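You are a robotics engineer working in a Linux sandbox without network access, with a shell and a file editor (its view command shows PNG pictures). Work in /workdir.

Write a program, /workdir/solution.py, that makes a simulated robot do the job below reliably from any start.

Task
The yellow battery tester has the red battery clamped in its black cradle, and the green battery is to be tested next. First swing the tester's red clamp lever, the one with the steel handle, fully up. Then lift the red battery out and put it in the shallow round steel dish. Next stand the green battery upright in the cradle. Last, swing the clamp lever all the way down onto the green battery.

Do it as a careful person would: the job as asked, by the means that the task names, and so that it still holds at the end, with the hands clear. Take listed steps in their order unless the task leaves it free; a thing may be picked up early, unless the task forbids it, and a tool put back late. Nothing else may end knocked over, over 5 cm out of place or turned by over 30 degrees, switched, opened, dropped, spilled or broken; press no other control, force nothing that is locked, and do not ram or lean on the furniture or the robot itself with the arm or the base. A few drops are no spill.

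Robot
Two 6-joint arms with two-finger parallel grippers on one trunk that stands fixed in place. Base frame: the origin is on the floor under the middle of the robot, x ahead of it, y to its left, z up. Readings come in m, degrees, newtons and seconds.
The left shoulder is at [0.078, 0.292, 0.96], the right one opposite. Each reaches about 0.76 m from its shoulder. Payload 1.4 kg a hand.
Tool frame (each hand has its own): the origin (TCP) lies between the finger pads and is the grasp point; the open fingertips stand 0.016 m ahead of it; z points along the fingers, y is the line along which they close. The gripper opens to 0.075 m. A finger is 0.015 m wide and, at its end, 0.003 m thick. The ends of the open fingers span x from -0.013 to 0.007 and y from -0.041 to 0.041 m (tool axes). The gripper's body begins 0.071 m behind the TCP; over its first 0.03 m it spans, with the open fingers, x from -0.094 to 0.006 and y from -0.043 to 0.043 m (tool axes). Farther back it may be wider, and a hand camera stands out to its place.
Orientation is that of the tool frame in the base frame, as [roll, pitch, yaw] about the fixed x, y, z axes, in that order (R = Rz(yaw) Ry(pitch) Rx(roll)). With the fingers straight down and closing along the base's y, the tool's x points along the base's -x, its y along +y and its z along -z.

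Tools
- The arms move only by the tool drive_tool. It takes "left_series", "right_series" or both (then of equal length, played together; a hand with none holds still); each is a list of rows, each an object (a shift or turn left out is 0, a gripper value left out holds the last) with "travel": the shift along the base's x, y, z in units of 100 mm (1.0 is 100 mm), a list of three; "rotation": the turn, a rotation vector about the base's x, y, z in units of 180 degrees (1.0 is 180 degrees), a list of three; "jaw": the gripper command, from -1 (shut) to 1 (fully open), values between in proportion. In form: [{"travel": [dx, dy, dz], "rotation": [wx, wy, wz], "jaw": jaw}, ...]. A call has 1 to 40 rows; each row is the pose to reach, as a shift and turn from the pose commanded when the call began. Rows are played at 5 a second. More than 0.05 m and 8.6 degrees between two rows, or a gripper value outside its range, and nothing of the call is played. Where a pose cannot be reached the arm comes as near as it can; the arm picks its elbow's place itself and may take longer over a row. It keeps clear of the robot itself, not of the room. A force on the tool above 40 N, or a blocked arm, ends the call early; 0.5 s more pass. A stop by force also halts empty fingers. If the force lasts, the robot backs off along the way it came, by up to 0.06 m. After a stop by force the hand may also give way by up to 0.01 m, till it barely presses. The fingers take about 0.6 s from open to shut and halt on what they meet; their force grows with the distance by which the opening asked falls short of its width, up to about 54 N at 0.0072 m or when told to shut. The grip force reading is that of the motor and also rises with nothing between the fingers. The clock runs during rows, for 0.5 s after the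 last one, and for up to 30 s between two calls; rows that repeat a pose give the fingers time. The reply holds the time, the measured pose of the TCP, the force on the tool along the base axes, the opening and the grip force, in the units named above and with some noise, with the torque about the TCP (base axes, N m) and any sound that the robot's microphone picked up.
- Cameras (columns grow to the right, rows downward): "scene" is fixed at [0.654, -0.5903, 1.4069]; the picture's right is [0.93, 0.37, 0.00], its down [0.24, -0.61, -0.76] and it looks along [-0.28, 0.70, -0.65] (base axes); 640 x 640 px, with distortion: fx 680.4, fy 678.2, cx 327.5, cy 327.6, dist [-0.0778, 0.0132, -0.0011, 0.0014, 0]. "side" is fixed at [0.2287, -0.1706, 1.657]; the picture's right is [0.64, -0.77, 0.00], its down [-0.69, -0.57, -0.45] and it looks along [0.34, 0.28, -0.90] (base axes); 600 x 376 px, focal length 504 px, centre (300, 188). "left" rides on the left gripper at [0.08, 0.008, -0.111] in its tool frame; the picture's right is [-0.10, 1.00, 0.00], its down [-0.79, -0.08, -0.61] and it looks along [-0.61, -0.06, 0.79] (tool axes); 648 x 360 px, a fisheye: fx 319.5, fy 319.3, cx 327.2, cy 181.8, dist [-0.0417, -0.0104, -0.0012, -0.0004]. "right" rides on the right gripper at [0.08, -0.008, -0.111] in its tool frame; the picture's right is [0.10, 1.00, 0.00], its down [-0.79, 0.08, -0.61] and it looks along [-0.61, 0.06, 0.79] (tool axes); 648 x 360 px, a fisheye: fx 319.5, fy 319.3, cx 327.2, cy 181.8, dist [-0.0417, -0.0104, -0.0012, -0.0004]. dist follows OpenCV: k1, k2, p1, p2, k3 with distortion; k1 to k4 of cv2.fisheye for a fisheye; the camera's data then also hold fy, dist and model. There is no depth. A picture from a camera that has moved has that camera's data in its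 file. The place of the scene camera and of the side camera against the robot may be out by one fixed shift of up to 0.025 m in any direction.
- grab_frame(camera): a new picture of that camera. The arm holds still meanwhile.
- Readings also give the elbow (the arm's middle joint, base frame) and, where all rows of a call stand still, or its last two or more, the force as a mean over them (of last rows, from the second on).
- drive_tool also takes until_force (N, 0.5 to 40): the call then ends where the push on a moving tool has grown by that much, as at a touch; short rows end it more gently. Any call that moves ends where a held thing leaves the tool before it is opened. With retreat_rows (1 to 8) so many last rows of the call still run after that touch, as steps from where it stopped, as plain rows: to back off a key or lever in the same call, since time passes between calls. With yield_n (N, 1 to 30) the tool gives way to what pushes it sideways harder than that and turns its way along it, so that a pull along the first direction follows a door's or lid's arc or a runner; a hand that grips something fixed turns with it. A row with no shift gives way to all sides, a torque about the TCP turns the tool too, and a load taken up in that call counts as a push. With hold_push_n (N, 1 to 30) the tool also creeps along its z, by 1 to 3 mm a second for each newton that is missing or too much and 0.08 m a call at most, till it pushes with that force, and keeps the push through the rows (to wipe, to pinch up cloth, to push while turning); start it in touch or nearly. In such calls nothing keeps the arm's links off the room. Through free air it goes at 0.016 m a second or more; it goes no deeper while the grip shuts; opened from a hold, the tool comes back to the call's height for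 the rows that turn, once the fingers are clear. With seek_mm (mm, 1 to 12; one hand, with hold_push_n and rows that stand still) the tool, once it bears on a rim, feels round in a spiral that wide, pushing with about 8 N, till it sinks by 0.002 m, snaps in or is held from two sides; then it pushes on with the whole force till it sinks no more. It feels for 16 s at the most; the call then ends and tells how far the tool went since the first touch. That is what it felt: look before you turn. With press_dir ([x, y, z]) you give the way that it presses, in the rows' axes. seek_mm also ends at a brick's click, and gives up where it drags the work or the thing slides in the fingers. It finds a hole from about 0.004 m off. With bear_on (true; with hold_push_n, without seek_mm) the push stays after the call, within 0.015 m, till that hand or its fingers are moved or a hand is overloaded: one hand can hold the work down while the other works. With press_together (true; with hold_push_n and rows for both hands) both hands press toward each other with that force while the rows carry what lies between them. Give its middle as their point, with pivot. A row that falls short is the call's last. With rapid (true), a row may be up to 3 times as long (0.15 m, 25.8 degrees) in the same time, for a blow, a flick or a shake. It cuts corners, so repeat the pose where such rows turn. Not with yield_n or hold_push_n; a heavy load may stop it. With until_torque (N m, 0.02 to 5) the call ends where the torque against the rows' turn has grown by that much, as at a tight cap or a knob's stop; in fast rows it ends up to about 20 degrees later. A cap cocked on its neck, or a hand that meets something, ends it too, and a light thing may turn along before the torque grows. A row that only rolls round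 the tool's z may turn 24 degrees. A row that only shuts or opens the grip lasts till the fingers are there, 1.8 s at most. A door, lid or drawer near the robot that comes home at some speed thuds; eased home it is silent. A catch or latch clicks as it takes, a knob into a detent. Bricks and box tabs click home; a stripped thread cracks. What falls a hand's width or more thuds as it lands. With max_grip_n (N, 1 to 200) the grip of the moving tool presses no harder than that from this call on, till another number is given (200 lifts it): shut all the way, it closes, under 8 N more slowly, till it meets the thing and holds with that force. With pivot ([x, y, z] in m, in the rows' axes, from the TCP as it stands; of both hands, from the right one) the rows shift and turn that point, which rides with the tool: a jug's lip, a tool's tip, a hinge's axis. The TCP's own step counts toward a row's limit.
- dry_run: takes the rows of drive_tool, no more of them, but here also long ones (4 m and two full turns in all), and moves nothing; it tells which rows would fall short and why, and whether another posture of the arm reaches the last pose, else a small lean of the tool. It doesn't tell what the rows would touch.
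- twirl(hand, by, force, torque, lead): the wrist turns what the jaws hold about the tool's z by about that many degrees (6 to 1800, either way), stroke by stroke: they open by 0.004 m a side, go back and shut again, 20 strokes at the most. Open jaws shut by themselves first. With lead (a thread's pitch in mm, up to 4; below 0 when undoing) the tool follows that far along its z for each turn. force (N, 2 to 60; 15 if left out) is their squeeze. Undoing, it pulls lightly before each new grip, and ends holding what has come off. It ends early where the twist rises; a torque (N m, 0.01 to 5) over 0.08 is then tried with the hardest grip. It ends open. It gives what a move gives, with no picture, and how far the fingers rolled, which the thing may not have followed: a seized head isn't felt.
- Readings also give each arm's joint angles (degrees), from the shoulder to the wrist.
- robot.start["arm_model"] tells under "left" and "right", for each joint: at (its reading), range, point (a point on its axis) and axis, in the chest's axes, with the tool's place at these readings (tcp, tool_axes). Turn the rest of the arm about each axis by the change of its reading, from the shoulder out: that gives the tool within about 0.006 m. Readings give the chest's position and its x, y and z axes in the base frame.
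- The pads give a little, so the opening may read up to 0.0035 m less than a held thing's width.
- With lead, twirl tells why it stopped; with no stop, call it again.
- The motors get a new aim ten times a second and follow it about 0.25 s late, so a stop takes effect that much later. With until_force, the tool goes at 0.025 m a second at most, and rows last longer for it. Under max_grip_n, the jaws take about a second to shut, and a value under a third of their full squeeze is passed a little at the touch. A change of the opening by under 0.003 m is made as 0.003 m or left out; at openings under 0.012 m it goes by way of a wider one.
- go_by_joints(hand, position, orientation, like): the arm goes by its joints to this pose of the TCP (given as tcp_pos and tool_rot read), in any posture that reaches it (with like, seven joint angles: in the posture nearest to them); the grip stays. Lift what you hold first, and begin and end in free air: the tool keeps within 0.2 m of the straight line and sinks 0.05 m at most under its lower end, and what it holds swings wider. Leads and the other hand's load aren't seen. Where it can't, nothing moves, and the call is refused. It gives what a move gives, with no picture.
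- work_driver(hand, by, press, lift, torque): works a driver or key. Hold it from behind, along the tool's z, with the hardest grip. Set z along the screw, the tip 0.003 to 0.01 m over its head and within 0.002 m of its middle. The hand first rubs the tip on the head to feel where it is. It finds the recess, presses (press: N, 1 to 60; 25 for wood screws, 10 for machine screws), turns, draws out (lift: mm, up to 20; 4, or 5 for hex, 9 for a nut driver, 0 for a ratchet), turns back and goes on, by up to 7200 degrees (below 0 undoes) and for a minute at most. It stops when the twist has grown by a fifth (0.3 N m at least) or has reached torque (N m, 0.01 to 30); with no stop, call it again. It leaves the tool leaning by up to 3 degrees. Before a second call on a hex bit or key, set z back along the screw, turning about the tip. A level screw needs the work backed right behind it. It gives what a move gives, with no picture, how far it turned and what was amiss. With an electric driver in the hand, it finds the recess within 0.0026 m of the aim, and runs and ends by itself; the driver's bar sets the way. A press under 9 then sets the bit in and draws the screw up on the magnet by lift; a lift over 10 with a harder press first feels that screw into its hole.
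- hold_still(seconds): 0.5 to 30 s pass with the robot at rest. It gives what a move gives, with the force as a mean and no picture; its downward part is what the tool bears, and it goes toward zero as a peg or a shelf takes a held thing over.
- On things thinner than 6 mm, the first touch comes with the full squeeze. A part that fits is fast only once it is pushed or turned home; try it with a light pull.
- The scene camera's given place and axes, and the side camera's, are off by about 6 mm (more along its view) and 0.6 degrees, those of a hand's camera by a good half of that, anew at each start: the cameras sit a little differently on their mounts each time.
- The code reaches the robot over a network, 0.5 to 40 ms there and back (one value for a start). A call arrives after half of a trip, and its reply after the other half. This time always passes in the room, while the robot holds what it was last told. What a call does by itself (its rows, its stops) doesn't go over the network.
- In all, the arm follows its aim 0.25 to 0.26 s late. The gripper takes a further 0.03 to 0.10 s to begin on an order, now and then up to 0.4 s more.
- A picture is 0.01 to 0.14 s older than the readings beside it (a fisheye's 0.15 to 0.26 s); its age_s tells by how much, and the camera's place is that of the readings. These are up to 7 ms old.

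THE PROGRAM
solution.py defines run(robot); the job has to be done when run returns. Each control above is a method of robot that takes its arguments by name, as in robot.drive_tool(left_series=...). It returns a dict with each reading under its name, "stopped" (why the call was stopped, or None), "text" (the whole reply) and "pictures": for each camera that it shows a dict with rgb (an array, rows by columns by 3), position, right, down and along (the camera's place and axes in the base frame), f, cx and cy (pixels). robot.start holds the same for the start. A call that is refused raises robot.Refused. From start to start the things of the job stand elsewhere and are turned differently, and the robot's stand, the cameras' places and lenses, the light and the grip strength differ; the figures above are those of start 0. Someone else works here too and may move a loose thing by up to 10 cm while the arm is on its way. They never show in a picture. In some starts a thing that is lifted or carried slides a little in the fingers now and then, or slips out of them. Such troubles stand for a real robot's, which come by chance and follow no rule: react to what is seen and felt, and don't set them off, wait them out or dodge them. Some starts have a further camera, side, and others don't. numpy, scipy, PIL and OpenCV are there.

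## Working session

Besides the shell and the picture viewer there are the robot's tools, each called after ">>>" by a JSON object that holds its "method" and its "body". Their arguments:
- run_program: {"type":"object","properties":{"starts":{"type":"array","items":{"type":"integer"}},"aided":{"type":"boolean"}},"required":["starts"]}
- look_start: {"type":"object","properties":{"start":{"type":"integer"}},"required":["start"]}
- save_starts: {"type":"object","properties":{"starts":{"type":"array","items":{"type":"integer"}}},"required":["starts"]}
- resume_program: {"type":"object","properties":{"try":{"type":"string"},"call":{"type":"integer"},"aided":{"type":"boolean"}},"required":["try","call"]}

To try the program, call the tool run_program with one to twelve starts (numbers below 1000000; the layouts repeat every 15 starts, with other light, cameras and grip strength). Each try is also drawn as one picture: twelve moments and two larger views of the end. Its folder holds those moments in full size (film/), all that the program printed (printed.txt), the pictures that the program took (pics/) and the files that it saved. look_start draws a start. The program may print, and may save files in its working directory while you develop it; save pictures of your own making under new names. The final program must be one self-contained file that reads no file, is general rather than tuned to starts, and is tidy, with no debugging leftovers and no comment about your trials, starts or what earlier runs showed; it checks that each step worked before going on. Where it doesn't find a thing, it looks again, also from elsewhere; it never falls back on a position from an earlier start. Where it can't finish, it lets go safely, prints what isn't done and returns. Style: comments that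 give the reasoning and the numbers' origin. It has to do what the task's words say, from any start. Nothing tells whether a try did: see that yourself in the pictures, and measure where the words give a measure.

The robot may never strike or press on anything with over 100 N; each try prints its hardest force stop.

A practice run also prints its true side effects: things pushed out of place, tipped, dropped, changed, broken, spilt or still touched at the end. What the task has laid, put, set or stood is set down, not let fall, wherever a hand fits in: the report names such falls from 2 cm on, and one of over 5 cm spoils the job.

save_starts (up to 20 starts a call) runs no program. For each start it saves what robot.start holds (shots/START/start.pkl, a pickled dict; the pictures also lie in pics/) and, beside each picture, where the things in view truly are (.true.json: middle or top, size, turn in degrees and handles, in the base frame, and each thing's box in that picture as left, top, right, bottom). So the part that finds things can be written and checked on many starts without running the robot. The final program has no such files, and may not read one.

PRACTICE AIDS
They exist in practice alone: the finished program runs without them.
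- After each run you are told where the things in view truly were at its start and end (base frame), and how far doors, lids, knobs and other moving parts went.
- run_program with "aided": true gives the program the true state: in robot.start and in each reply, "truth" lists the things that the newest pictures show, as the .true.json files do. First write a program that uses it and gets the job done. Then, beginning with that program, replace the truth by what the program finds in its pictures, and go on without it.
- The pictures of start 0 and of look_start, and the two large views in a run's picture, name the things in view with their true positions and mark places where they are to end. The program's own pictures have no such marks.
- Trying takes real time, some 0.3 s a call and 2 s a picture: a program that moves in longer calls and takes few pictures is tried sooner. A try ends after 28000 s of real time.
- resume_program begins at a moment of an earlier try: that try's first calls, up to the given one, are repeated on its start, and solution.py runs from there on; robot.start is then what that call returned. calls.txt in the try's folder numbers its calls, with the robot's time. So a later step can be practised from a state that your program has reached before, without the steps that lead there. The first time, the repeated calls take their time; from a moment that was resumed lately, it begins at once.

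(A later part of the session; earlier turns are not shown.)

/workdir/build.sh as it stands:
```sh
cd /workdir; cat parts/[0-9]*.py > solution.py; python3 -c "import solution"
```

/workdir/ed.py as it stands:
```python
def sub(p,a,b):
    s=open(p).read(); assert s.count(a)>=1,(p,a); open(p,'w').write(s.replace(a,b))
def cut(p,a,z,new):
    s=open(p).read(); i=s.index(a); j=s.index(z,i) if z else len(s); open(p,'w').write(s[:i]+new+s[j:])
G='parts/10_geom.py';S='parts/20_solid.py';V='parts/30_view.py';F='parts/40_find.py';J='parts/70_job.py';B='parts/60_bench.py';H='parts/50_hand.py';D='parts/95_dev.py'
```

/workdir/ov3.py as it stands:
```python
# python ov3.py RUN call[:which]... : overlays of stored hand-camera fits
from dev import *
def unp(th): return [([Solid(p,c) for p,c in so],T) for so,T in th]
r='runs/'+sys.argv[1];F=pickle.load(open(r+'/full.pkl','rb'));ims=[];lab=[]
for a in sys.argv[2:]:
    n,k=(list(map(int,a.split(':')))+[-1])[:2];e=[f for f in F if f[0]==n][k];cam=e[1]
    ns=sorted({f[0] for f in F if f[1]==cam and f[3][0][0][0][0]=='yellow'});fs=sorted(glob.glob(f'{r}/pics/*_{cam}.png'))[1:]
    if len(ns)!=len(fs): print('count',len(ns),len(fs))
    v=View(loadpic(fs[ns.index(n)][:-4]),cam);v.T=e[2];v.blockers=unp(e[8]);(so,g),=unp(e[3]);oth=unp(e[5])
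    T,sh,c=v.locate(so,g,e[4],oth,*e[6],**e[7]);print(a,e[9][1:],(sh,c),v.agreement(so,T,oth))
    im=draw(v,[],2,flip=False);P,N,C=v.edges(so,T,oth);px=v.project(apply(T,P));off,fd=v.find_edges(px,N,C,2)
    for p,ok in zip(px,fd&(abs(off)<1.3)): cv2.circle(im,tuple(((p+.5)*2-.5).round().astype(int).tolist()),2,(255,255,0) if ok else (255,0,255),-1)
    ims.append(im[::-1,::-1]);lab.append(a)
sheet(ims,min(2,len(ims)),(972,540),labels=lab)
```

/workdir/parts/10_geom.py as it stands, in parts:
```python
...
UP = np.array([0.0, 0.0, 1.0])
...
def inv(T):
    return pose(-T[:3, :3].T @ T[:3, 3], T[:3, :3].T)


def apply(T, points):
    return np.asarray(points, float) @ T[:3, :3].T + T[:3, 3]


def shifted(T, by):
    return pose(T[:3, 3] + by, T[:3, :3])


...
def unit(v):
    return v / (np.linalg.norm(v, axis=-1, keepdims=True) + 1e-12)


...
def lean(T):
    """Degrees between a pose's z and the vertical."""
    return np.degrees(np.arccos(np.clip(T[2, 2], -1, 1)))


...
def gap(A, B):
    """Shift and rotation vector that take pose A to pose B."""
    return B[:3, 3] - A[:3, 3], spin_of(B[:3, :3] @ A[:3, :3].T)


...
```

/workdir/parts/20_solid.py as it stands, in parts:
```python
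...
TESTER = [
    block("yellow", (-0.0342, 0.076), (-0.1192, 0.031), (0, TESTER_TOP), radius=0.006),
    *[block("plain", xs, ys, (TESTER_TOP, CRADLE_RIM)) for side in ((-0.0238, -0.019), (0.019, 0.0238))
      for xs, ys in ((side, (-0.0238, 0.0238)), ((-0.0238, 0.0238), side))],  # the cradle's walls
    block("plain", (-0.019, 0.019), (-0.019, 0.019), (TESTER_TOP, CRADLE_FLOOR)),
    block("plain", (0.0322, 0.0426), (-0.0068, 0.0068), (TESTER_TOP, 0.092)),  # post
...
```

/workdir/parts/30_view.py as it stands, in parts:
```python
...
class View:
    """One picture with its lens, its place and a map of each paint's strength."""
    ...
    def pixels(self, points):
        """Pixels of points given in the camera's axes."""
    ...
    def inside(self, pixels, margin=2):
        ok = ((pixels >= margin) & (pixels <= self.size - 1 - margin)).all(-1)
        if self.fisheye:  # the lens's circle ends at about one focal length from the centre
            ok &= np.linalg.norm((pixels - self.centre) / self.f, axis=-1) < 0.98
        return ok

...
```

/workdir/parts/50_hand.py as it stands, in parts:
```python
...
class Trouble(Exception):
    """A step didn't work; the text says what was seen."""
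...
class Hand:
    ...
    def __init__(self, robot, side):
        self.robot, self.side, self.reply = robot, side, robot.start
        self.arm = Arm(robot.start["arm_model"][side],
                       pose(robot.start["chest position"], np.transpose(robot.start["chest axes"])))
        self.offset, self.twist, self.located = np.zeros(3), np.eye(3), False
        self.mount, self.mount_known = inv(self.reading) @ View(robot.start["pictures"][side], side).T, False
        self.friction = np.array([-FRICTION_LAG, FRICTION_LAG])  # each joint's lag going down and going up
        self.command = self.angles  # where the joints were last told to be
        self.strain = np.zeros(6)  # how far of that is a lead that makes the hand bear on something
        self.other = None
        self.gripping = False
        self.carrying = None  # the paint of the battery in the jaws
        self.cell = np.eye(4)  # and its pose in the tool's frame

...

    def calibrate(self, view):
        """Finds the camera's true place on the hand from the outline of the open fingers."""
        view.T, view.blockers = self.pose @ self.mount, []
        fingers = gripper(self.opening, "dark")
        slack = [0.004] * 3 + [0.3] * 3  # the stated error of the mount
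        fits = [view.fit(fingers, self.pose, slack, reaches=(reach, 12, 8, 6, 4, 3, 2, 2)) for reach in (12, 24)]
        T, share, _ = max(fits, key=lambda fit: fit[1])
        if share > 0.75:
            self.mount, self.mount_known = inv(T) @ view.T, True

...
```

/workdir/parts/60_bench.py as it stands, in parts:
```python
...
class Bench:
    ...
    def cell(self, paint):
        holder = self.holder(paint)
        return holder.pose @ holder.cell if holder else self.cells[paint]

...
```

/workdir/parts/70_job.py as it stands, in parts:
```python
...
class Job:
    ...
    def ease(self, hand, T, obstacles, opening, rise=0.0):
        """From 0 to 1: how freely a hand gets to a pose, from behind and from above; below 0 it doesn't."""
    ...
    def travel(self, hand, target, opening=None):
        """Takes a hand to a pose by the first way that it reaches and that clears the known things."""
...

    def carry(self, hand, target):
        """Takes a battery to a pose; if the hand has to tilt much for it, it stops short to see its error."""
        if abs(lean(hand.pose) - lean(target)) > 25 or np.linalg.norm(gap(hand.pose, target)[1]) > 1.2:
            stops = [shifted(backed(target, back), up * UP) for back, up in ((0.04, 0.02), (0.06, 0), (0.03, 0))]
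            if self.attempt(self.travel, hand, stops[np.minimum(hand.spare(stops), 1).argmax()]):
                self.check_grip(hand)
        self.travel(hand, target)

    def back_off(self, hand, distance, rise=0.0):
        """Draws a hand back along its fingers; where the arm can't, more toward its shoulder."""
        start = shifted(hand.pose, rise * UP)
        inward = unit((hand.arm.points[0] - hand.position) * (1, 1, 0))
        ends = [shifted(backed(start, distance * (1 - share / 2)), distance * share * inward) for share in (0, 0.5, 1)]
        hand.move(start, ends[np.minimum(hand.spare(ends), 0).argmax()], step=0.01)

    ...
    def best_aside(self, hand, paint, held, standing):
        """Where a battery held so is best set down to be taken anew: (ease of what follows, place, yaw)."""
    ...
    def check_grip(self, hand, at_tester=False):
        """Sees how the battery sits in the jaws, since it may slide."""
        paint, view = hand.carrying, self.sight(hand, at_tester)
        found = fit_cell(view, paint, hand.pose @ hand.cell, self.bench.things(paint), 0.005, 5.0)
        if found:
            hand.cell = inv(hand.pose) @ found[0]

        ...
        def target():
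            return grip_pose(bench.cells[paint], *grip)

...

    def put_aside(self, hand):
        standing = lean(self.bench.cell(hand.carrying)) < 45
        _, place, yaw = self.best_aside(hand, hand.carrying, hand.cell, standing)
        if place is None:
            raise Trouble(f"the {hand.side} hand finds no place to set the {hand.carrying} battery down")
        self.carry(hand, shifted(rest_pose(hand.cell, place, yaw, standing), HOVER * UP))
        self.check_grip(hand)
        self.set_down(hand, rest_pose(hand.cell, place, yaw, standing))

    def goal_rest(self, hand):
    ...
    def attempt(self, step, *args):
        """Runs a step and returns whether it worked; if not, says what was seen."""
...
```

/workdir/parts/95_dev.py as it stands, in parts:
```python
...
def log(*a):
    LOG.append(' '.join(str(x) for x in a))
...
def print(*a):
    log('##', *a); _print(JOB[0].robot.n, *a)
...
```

View /workdir/v/a.png

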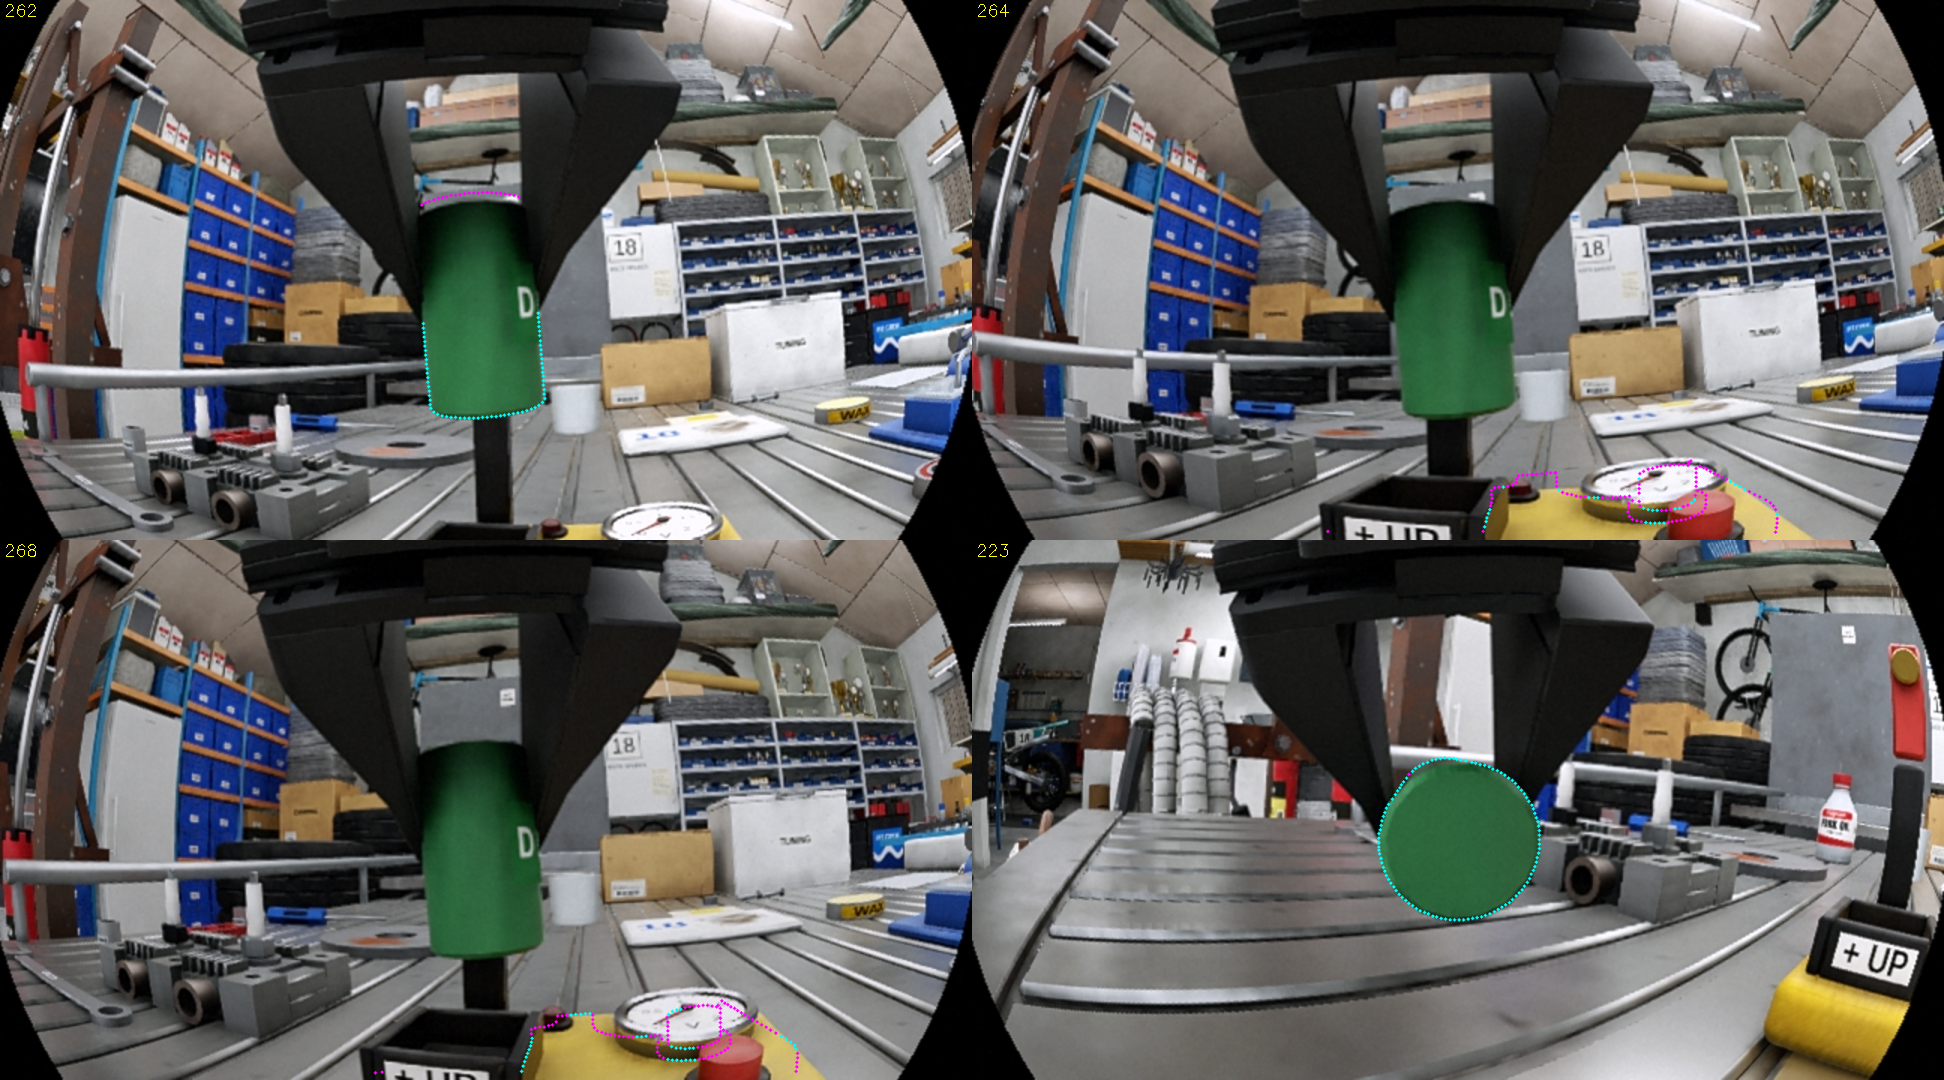

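```bash
cd /workdir; python - <<'P'
import re
n=0
for l in open('runs/027_start47/log.txt'):
    m=re.match(r'\s*(?:SURVEY )?(\d+) ',l)
    if m:n=int(m.group(1))
    if 224<=n<=250 and ' move ' in l: print(re.sub(r'\s+',' ',l)[:220])
P
ls runs/027_start47/ runs/027_start47/film; python ov3.py 027_start47 241 244:0 249; cat runs/027_start47/calls.txt | sed -n 238,246p | cut -c1-200
```

```text
 224 t567 l move [-95.3 117.8 34.7] err [ 0.1 -0.9 -0.3] [ 0.2 -0.1 -0.2] F [ 1. -1. -0.] My 0.05 op 30.7 str 
 225 t568 l move [-96.6 119.2 29.7] err [-1.2 0.6 -1. ] [-0.1 0.2 0.1] F [-1. 2. 1.] My -0.01 op 30.7 str [0. 0.1 0. 0. 0. 0. ] 
 226 t569 l move [-97. 119.4 24.6] err [-1.6 0.8 -1.1] [ 0.3 0.5 -0. ] F [-2. 2. -1.] My 0.01 op 30.7 str [ 0. 0.1 0. -0.4 0.1 -0. ] 
 227 t571 l move [-95. 118.1 20.2] err [ 0.4 -0.6 -0.4] [-0. 0.1 0.1] F [-2. 2. 0.] My 0.03 op 30.7 str [ 0. 0.1 0.5 -0.8 0.1 -0.1] 
 228 t572 l move [-94.3 118. 18.4] err [ 1.1 -0.7 2.2] [-0.2 -0.2 0.1] F [ 2. -4. 2.] My 0.18 op 30.7 str [ 0. 0.2 0.8 -1. 0.2 -0.2] 
 229 t573 l move [-93.9 117.7 18.6] err [ 1.5 -1. 4.2] [ 0.3 -0.6 -0.6] F [ 1. -3. 4.] My 0.17 op 30.7 str [ 0. 0.7 0.8 -1. 0.2 -0.2] 
 230 t575 l move [-93.8 117.7 18.5] err [ 1.6 -1. 3.9] [ 0.3 -0.6 -0.4] F [-4. 3. 4.] My 0.12 op 30.7 str [-0.2 1.1 0.8 -0.9 -0.4 0.1] 
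 231 t576 l move [-94.2 118.3 18.4] err [ 1.2 -0.4 3.9] [ 0.1 -0.8 0.1] F [-2. 1. 5.] My 0.12 op 30.7 str [-0.3 1.4 0.8 -0.9 -1. 0.1] 
 232 t577 l move [-94.4 118.4 18.7] err [-0.2 0.1 0.3] [0.1 0.1 0. ] F [-3. 4. 3.] My -0.06 op 30.7 str 
 234 t581 l move [-105.9 83.1 53.5] err [ 1. -0.7 -0.7] [-0.1 -0.4 -0. ] F [-3. 4. 0.] My -0.03 op 56.7 str 
 235 t583 l move [-120.5 59. 92.3] err [ 0.2 0.8 -0.8] [ 0. 0.4 -0.1] F [-4. 6. -0.] My -0.01 op 56.7 str 
 237 t600 l move [-317.4 451.3 252.5] err [2.1 0.8 2.5] [-0.5 -0.6 -0.3] F [-1. -0. -2.] My 0.01 op 56.7 str 
 240 t616 l move [-125.6 76.4 100.4] err [-0.5 -0.6 2.8] [-0. -0.1 0.2] F [-0. -1. 1.] My 0.05 op 74.5 str 
 243 t643 l move [-74.7 145.2 61.4] err [-1.6 -0.2 0.7] [0.3 0.5 0. ] F [-5. 0. 0.] My 0.02 op 74.5 str 
 248 t674 l move [-166.6 120.6 99.8] err [-0.7 -0.5 2. ] [ 0.1 -0.6 0.4] F [-1. 1. 1.] My 0.01 op 74.5 str 
 250 t683 l move [-142. 179.1 74.8] err [-0.8 0.5 -0.5] [0.3 0.1 0.2] F [-4. 0. 1.] My 0.01 op 74.5 str 
runs/027_start47/:
calls.pkl
calls.txt
film
film.png
full.pkl
log.txt
pics
printed.txt
solution.py
views.pkl

runs/027_start47/film:
00_0s.png
01_80s.png
02_162s.png
03_270s.png
04_489s.png
05_671s.png
06_730s.png
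07_748s.png
08_762s.png
09_774s.png
10_781s.png
11_821s.png
241 (1.0, 123) (1.0, 123) 0.9574215033301617
244:0 (0.7083333333333334, 102) (0.7083333333333334, 102) 0.7348017621145374
249 (0.9596774193548387, 119) (0.9596774193548387, 119) 0.9523373052245646
238 599.8 s grab_frame
239 613.8 s drive_tool
240 616.5 s drive_tool
241 616.5 s grab_frame
242 635.3 s drive_tool
243 643.4 s drive_tool
244 643.4 s grab_frame
245 654.2 s drive_tool
246 662.7 s drive_tool
```

View /workdir/v/a.png

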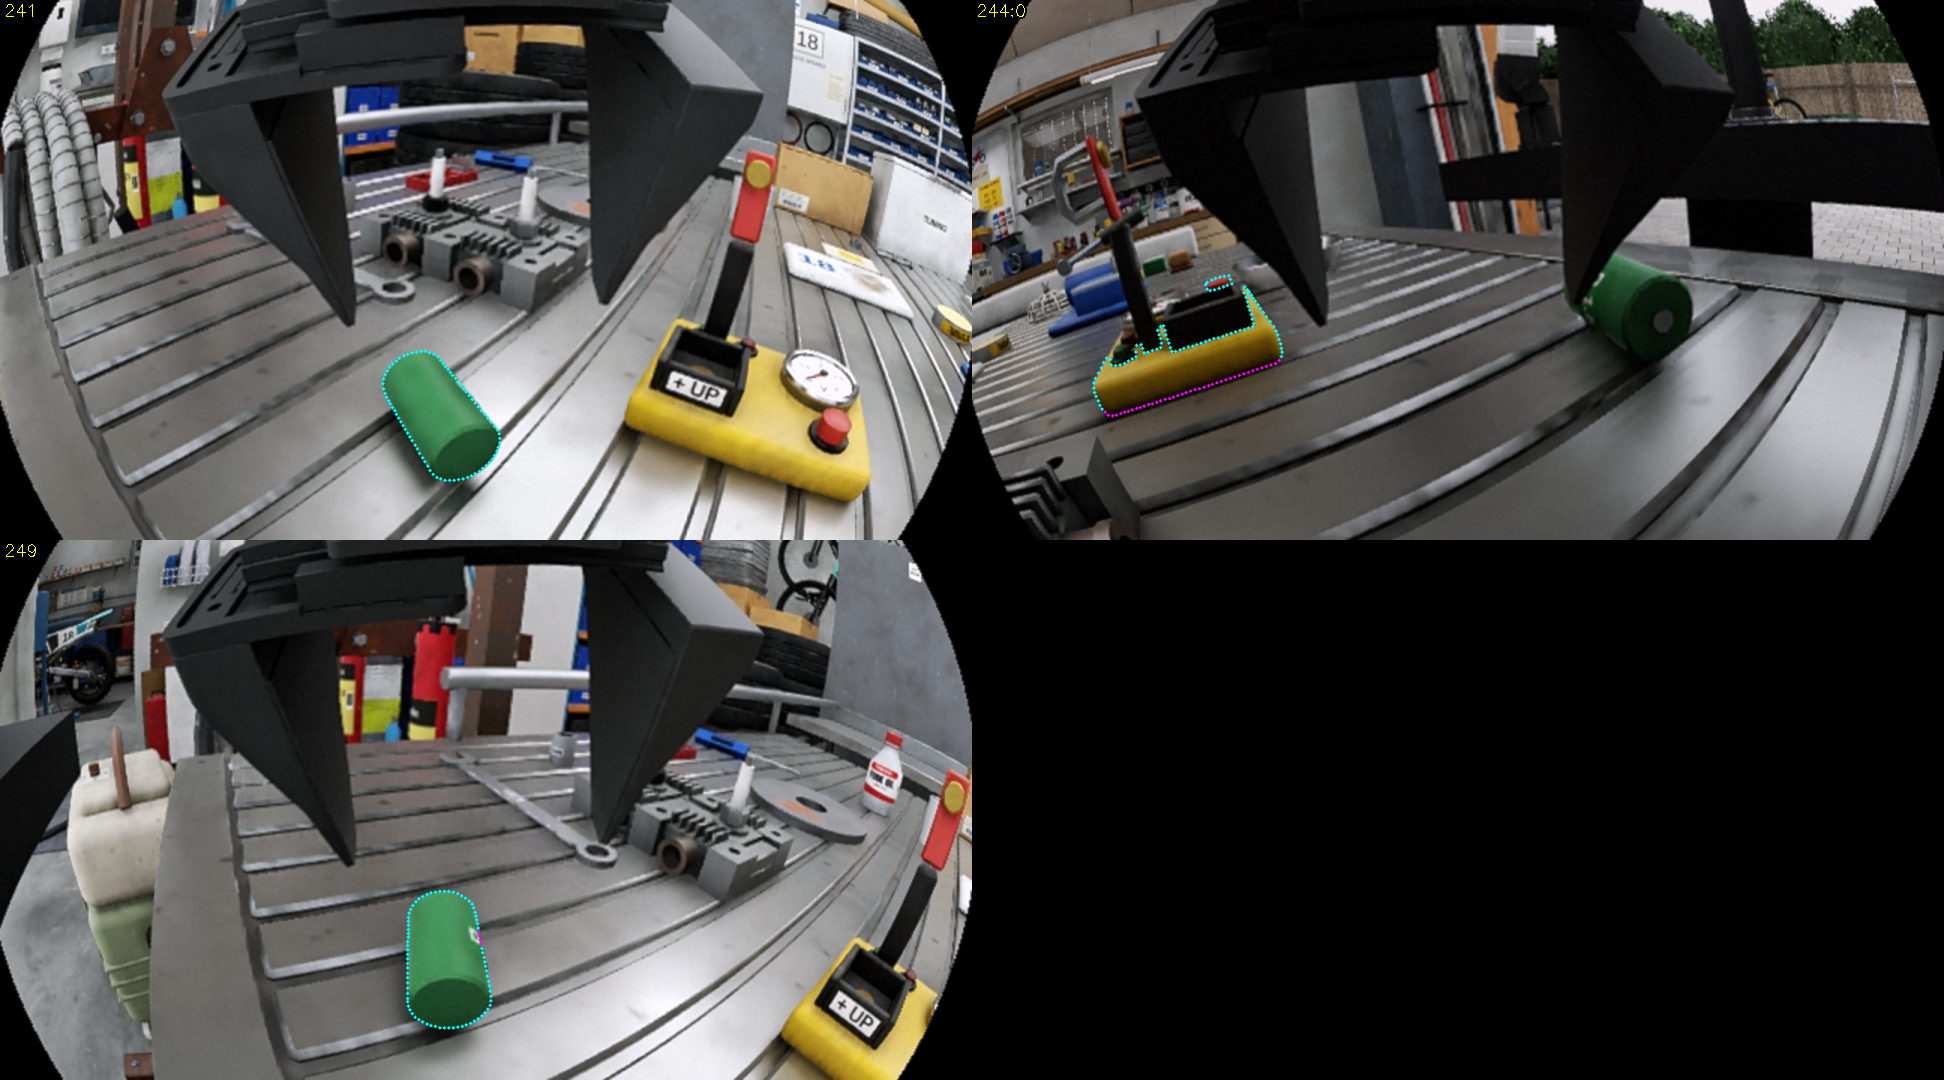

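```bash
cd /workdir; python - <<'P'
from ed import *
sub(H,'''        self.mount, self.mount_known = inv(self.reading) @ View(robot.start["pictures"][side], side).T, False
''','''        self.lens = View(robot.start["pictures"][side], side)
        self.mount, self.mount_known = inv(self.reading) @ self.lens.T, False
''')
sub(H,'''    def calibrate(self, view):''','''    def in_view(self, T, points):
        """The share of these points that the hand's camera has in its picture when the tool is at T."""
        return self.lens.inside(self.lens.pixels(apply(inv(T @ self.mount), points)), 10).mean()

    def calibrate(self, view):''')
cut(J,'    def carry(self, hand, target):','    def back_off','''    def carry(self, hand, target):
        """Takes a battery to a pose; if the hand has to turn much, it stops short to see its error by the tester."""
        bench = self.bench
        if not hand.located or abs(lean(hand.pose) - lean(target)) > 25 or np.linalg.norm(gap(hand.pose, target)[1]) > 1.2:
            obstacles, corners = bench.obstacles(hand), apply(bench.tester, TESTER[0].corners)
            stops = [shifted(target, up * UP - back * unit(target[:3, 2] * (1, 1, 0)))
                     for back, up in product((0.04, 0.065, 0.09), (0.0, 0.02))]
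            stops = [T for T in stops if self.ease(hand, T, obstacles, hand.opening) > 0.1]
            if stops and self.attempt(self.travel, hand, max(stops, key=lambda T: min(hand.in_view(T, corners), 0.9))):
                self.check_grip(hand)
        self.travel(hand, target)

''')
cut(J,'    def put_aside(self, hand):','        self.carry(hand, shifted(rest_pose','''    def put_aside(self, hand):
        """Sets the battery down before the tester, as it hangs if the hand can get low enough, else lying."""
        for standing in (lean(self.bench.cell(hand.carrying)) < 45, False):
            _, place, yaw = self.best_aside(hand, hand.carrying, hand.cell, standing)
            if place is not None:
                break
        else:
            raise Trouble(f"the {hand.side} hand finds no place to set the {hand.carrying} battery down")
''')
P
sed -n 1,200p t_lie.py; cat t_plan.py
```

```text
# python t_lie.py paint N [layouts]: planning for fallen batteries with an ideal arm
from t_plan import *
paint=sys.argv[1]
for s in (map(int,sys.argv[3:]) if sys.argv[3:] else range(15)):
  for seed in range(int(sys.argv[2])):
    j=fake(s);b=j.bench;rng=np.random.default_rng(seed+1000*s);b.angle=100;t0=time.time();out=[]
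    dev.print=lambda *a:out.append(' '.join(map(str,a)))
    a,z=(b.cells['green'][:3,3],b.tester[:3,3]) if paint=='green' else (b.tester[:3,3],b.dish)
    for _ in range(999):
        p=a+(z-a)*rng.uniform()+rng.normal(0,.04,3);br=rng.uniform(-180,180);ax=turn('z',br)[:,0]
        on=TESTER[0].distance(apply(inv(b.tester),[[p[0],p[1],BENCH+.01]]))[0]<-.003
        T=cell_pose(np.r_[p[:2],BENCH+CELL_RADIUS+TESTER_TOP*on],ax)
        pts=np.vstack([apply(b.tester,x.cloud) for x in TESTER]+[DISH_WALL+b.dish])
        if CELL[paint][0].distance(apply(inv(T),pts)).min()>-.0005 and p[0]<b.tester[0,3]+.06 and apart(p,b.dish)>.07 and (paint=='green' or apart(p,b.cells['green'][:3,3])>.05): break
    if paint=='green': b.cells['red']=cell_pose(b.dish+(DISH_FLOOR+CELL_LENGTH/2)*UP,UP)
    b.cells[paint]=T
    td=j.to_do
    j.to_do=lambda:[x for x in td() if paint in x[0]] if len(out)<7 else []
    j.work()
    bad=[o for o in out if not o.startswith(('Step','Done'))]
    print(s,seed,'T',b.tester[:2,3].round(2),'at',(T-b.tester)[:3,3].round(3),'%d'%br,*j.said[:4],'ms %.0f'%min([t[1] for t in j.trace]+[9]),bad[:1] or '',len(bad) or '','%.0fs'%(time.time()-t0),flush=True)
# planning test with an ideal arm and ideal sight
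from dev import *
import time,copy
class Rb:
    Refused=KeyError
def fake(s,move=None,seed=0,lying=None):
    rb=Rb();rb.start=pickle.load(open(f'shots/{s}/start.pkl','rb'));tr=truth(s);rng=np.random.default_rng(seed)
    Hand.see=lambda *a:None
    j=Job(rb);b=j.bench;c=tr['battery tester cradle'];j.trace=[]
    b.tester=pose((c[0],c[1],BENCH));b.home=b.tester;b.angle=1.2;b.cells={'red':seat(b.tester),'green':cell_pose(np.r_[tr['green'][:2],BENCH+CELL_LENGTH/2],UP)};b.dish=np.r_[tr['steel parts dish'][:2],BENCH]
    b.spots=apply(b.tester,BEFORE_TESTER)
    if move:
        for _ in range(200):
            a=rng.uniform(0,6.28);d=rng.uniform(.04,.1)*np.array([np.cos(a),np.sin(a),0])
            g=b.cells['green'][:3,3]+d*(move=='green');di=b.dish+d*(move=='dish');T=shifted(b.tester,d*(move=='tester'))
            dist=lambda p:TESTER[0].distance(apply(inv(T),[[p[0],p[1],BENCH+.01]]))[0]
            if dist(g)>.03 and dist(di)>.07 and apart(g,di)>.09 and di[0]>.27 and g[0]>.25: break
        b.move_tester(T);b.home=T;b.cells['green'][:3,3]=g;b.dish=di
    for h in j.hands:
        h.reply=dict(rb.start);h.located=True
        def mv(*w,h=h,step=.015,touching=False,push=None,torque=None,opening=None):
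            ps=between(h.pose,w,step);sp=h.solve([h.pose]+ps)[1]
            if sp[1:].min()<min(sp[0],0)-1.5: raise Trouble('cannot reach '+' '.join(f.name for f in __import__('traceback').extract_stack()[-5:-1]))
            j.trace.append((h.side,h.spare(ps).min()))
            T=w[-1].copy()
            if h.carrying and touching: T[2,3]=max(T[2,3],h.floor)
            h.reply[h.side+'_tcp_pos']=T[:3,3];h.reply[h.side+'_tool_rot']=Rotation.from_matrix(T[:3,:3]).as_euler('xyz',degrees=True)
            if opening is not None:h.reply[h.side+'_opening']=opening
        def snd(steps,opening=None,h=h,**k):
            if opening is not None:h.reply[h.side+'_opening']=j.width if h.gripping else opening
        h.move=mv;h.send=snd
    j.survey=j.follow_tester=lambda:None;j.sight=lambda *a,**k:None;j.spot_lever=lambda v:(b.angle,1);j.check_grip=lambda *a:None
    j.track_cell=lambda *a:(None,True);dev.plus_end=lambda *a:1
    pk=j.pick
    def pk2(h,paint,grip): j.width=width_in(inv(grip_pose(b.cells[paint],*grip))@b.cells[paint]);pk(h,paint,grip)
    j.pick=pk2;j.dish_moved=lambda *a:False
    pl=j.take_lever;ll=j.leave_lever;j.strokes=[];j.stiff=True
    def p2(p,T): j.width=p.width;j.g=p;pl(p,T);j.strokes.append('%s%d'%({PLATE:'P',HANDLE:'H',BOTH_LEGS:'S%d(%d,%d)/'%(bearing(T[:3,2])-bearing(b.tester[:3,0]),1000*(b.tester-b.home)[0,3],bearing(b.tester[:3,0]))}[p],180-lean(T)))
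    def l3(t):
        if j.g is BOTH_LEGS: t=14 if t>0 else -20
        elif t: t=max(t,7-b.angle)
        ll(t);j.strokes[-1]+='>%d'%b.angle
    j.take_lever=p2;j.leave_lever=l3
    ht=j.hold_tester
    def h2(a): j.width=0;ht(a);T=j.right.pose;j.strokes.append('[%d/%d y%.0f]'%(180-lean(T),bearing(T[:3,2]),1000*(T-b.tester)[1,3]))
    j.hold_tester=h2
    lo=j.lower
    def l2(h,rest,*a): h.floor=rest[2,3];return lo(h,rest,*a)
    j.lower=l2
    j.fixed_view=j.hand_view=lambda *a:None
    cg=j.choose_grip;pa=j.put_aside
    def c2(*a):
        r=cg(*a);j.said.append('%s%d/%d'%(r[0].side[0],*r[1]));return r
    def a2(h):
        p=h.carrying;pa(h);j.said[-1]+='*(%.2f,%.2f,%d)'%(*(b.cells[p]-b.tester)[:2,3],bearing(b.cells[p][:3,2]))
    j.choose_grip=c2;j.put_aside=a2;j.said=[]
    return j
import dev
if __name__=='__main__':
  move=sys.argv[1] if sys.argv[1]!='-' else None
  for s in (map(int,sys.argv[3:]) if sys.argv[3:] else range(15)):
   for seed in range(int(sys.argv[2])):
    j=fake(s,move,seed+100*s);t0=time.time();b=j.bench;out=[]
    dev.print=lambda *a:out.append(' '.join(map(str,a)))
    where=' T %s G %s D %s'%(b.tester[:2,3].round(2),(b.cells['green']-b.tester)[:2,3].round(2),b.dish[:2].round(2))
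    j.work()
    bad=[o for o in out if not o.startswith(('Step','Done'))]
    if bad or not move: print(s,seed,where,*j.said[:3],*j.strokes[:14],'minspare %.0f'%min(t[1] for t in j.trace),out[out.index(bad[0])-1] if bad else '',bad[:1],len(bad),out[-1],'%.0fs'%(time.time()-t0),flush=True)
```

```bash
cd /workdir; sh build.sh; (timeout 560 python t_plan.py green 4 > o1.txt 2>&1 &) ; timeout 560 python t_plan.py dish 4 > o2.txt 2>&1; sleep 5; echo green; cat o1.txt; echo dish; cat o2.txt
```

```text
green
dish
```

```bash
cd /workdir; (timeout 560 python t_plan.py tester 4 > o1.txt 2>&1 &) ; timeout 560 python t_lie.py red 2 > o2.txt 2>&1; sleep 5; echo tester; cat o1.txt; echo red; cat o2.txt
```

```text
tester
red
0 0 T [0.6  0.07] at [-0.062 -0.138  0.016] 112 r20/-90 ms 1   1s
0 1 T [0.6  0.07] at [-0.078 -0.141  0.016] 166 r20/180 ms 1   2s
1 0 T [0.5  0.14] at [-0.088 -0.101  0.016] 10 l33/0 ms 1   2s
1 1 T [0.5  0.14] at [-0.086 -0.242  0.016] -152 r5/180 ms 1   1s
2 0 T [ 0.55 -0.04] at [-0.057 -0.136  0.016] 73 r-12/180 ms 1   2s
2 1 T [ 0.55 -0.04] at [-0.087 -0.024  0.016] -24 r20/0 ms 1   2s
3 0 T [0.55 0.01] at [-0.065 -0.12   0.016] -79 r20/0 ms 1   2s
3 1 T [0.55 0.01] at [-0.132 -0.295  0.016] -53 r35/90 ms 1   2s
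4 0 T [0.5  0.15] at [-0.099 -0.133  0.016] -104 l0/90 ms 1   2s
4 1 T [0.5  0.15] at [-0.026 -0.041  0.039] -179 l20/90 ms 1   1s
5 0 T [0.55 0.1 ] at [-0.104 -0.041  0.016] -116 l33/180 ms -0   3s
5 1 T [0.55 0.1 ] at [-0.091 -0.143  0.016] 120 r5/180 ms -0   1s
6 0 T [0.45 0.12] at [-0.122 -0.132  0.016] -178 r20/180 ms 1   2s
6 1 T [0.45 0.12] at [-0.073 -0.073  0.016] 53 l20/180 ms 1   1s
7 0 T [0.5  0.04] at [-0.172 -0.021  0.016] 122 l33/180 ms 2   1s
7 1 T [0.5  0.04] at [-0.07  -0.002  0.016] -112 l20/180 ms 2   2s
8 0 T [0.5  0.09] at [-0.06  -0.309  0.016] -79 r33/180 ms 1   1s
8 1 T [0.5  0.09] at [-0.049 -0.124  0.016] -37 r20/90 ms 1   1s
9 0 T [0.55 0.16] at [-0.071 -0.126  0.016] -141 l5/180*(-0.09,0.03,164) l33/180 ms 2   4s
9 1 T [0.55 0.16] at [-0.078 -0.122  0.016] -101 l20/0 ms 2   2s
10 0 T [0.5  0.18] at [-0.075 -0.191  0.016] -118 r33/180 ms 2   1s
10 1 T [0.5  0.18] at [-0.149 -0.143  0.016] -70 r33/180 ms 2   1s
11 0 T [0.5  0.06] at [-0.027 -0.114  0.039] 156 r20/-90 ms 1   1s
11 1 T [0.5  0.06] at [-0.067 -0.03   0.016] -56 r20/180 ms 1   2s
12 0 T [0.5 0.1] at [-0.075 -0.188  0.016] -64 r5/180 ms 1   2s
12 1 T [0.5 0.1] at [-0.065 -0.099  0.016] 128 r20/0 ms 1   1s
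13 0 T [0.6  0.11] at [-0.08  -0.075  0.016] 37 r33/0 ms 1   2s
13 1 T [0.6  0.11] at [-0.042  0.064  0.016] -158 l33/180 ms 1   2s
14 0 T [0.6  0.06] at [-0.106 -0.137  0.016] -162 r20/90 ms 1   2s
14 1 T [0.6  0.06] at [-0.127 -0.14   0.016] -123 r0/-90 ms 1   1s
```

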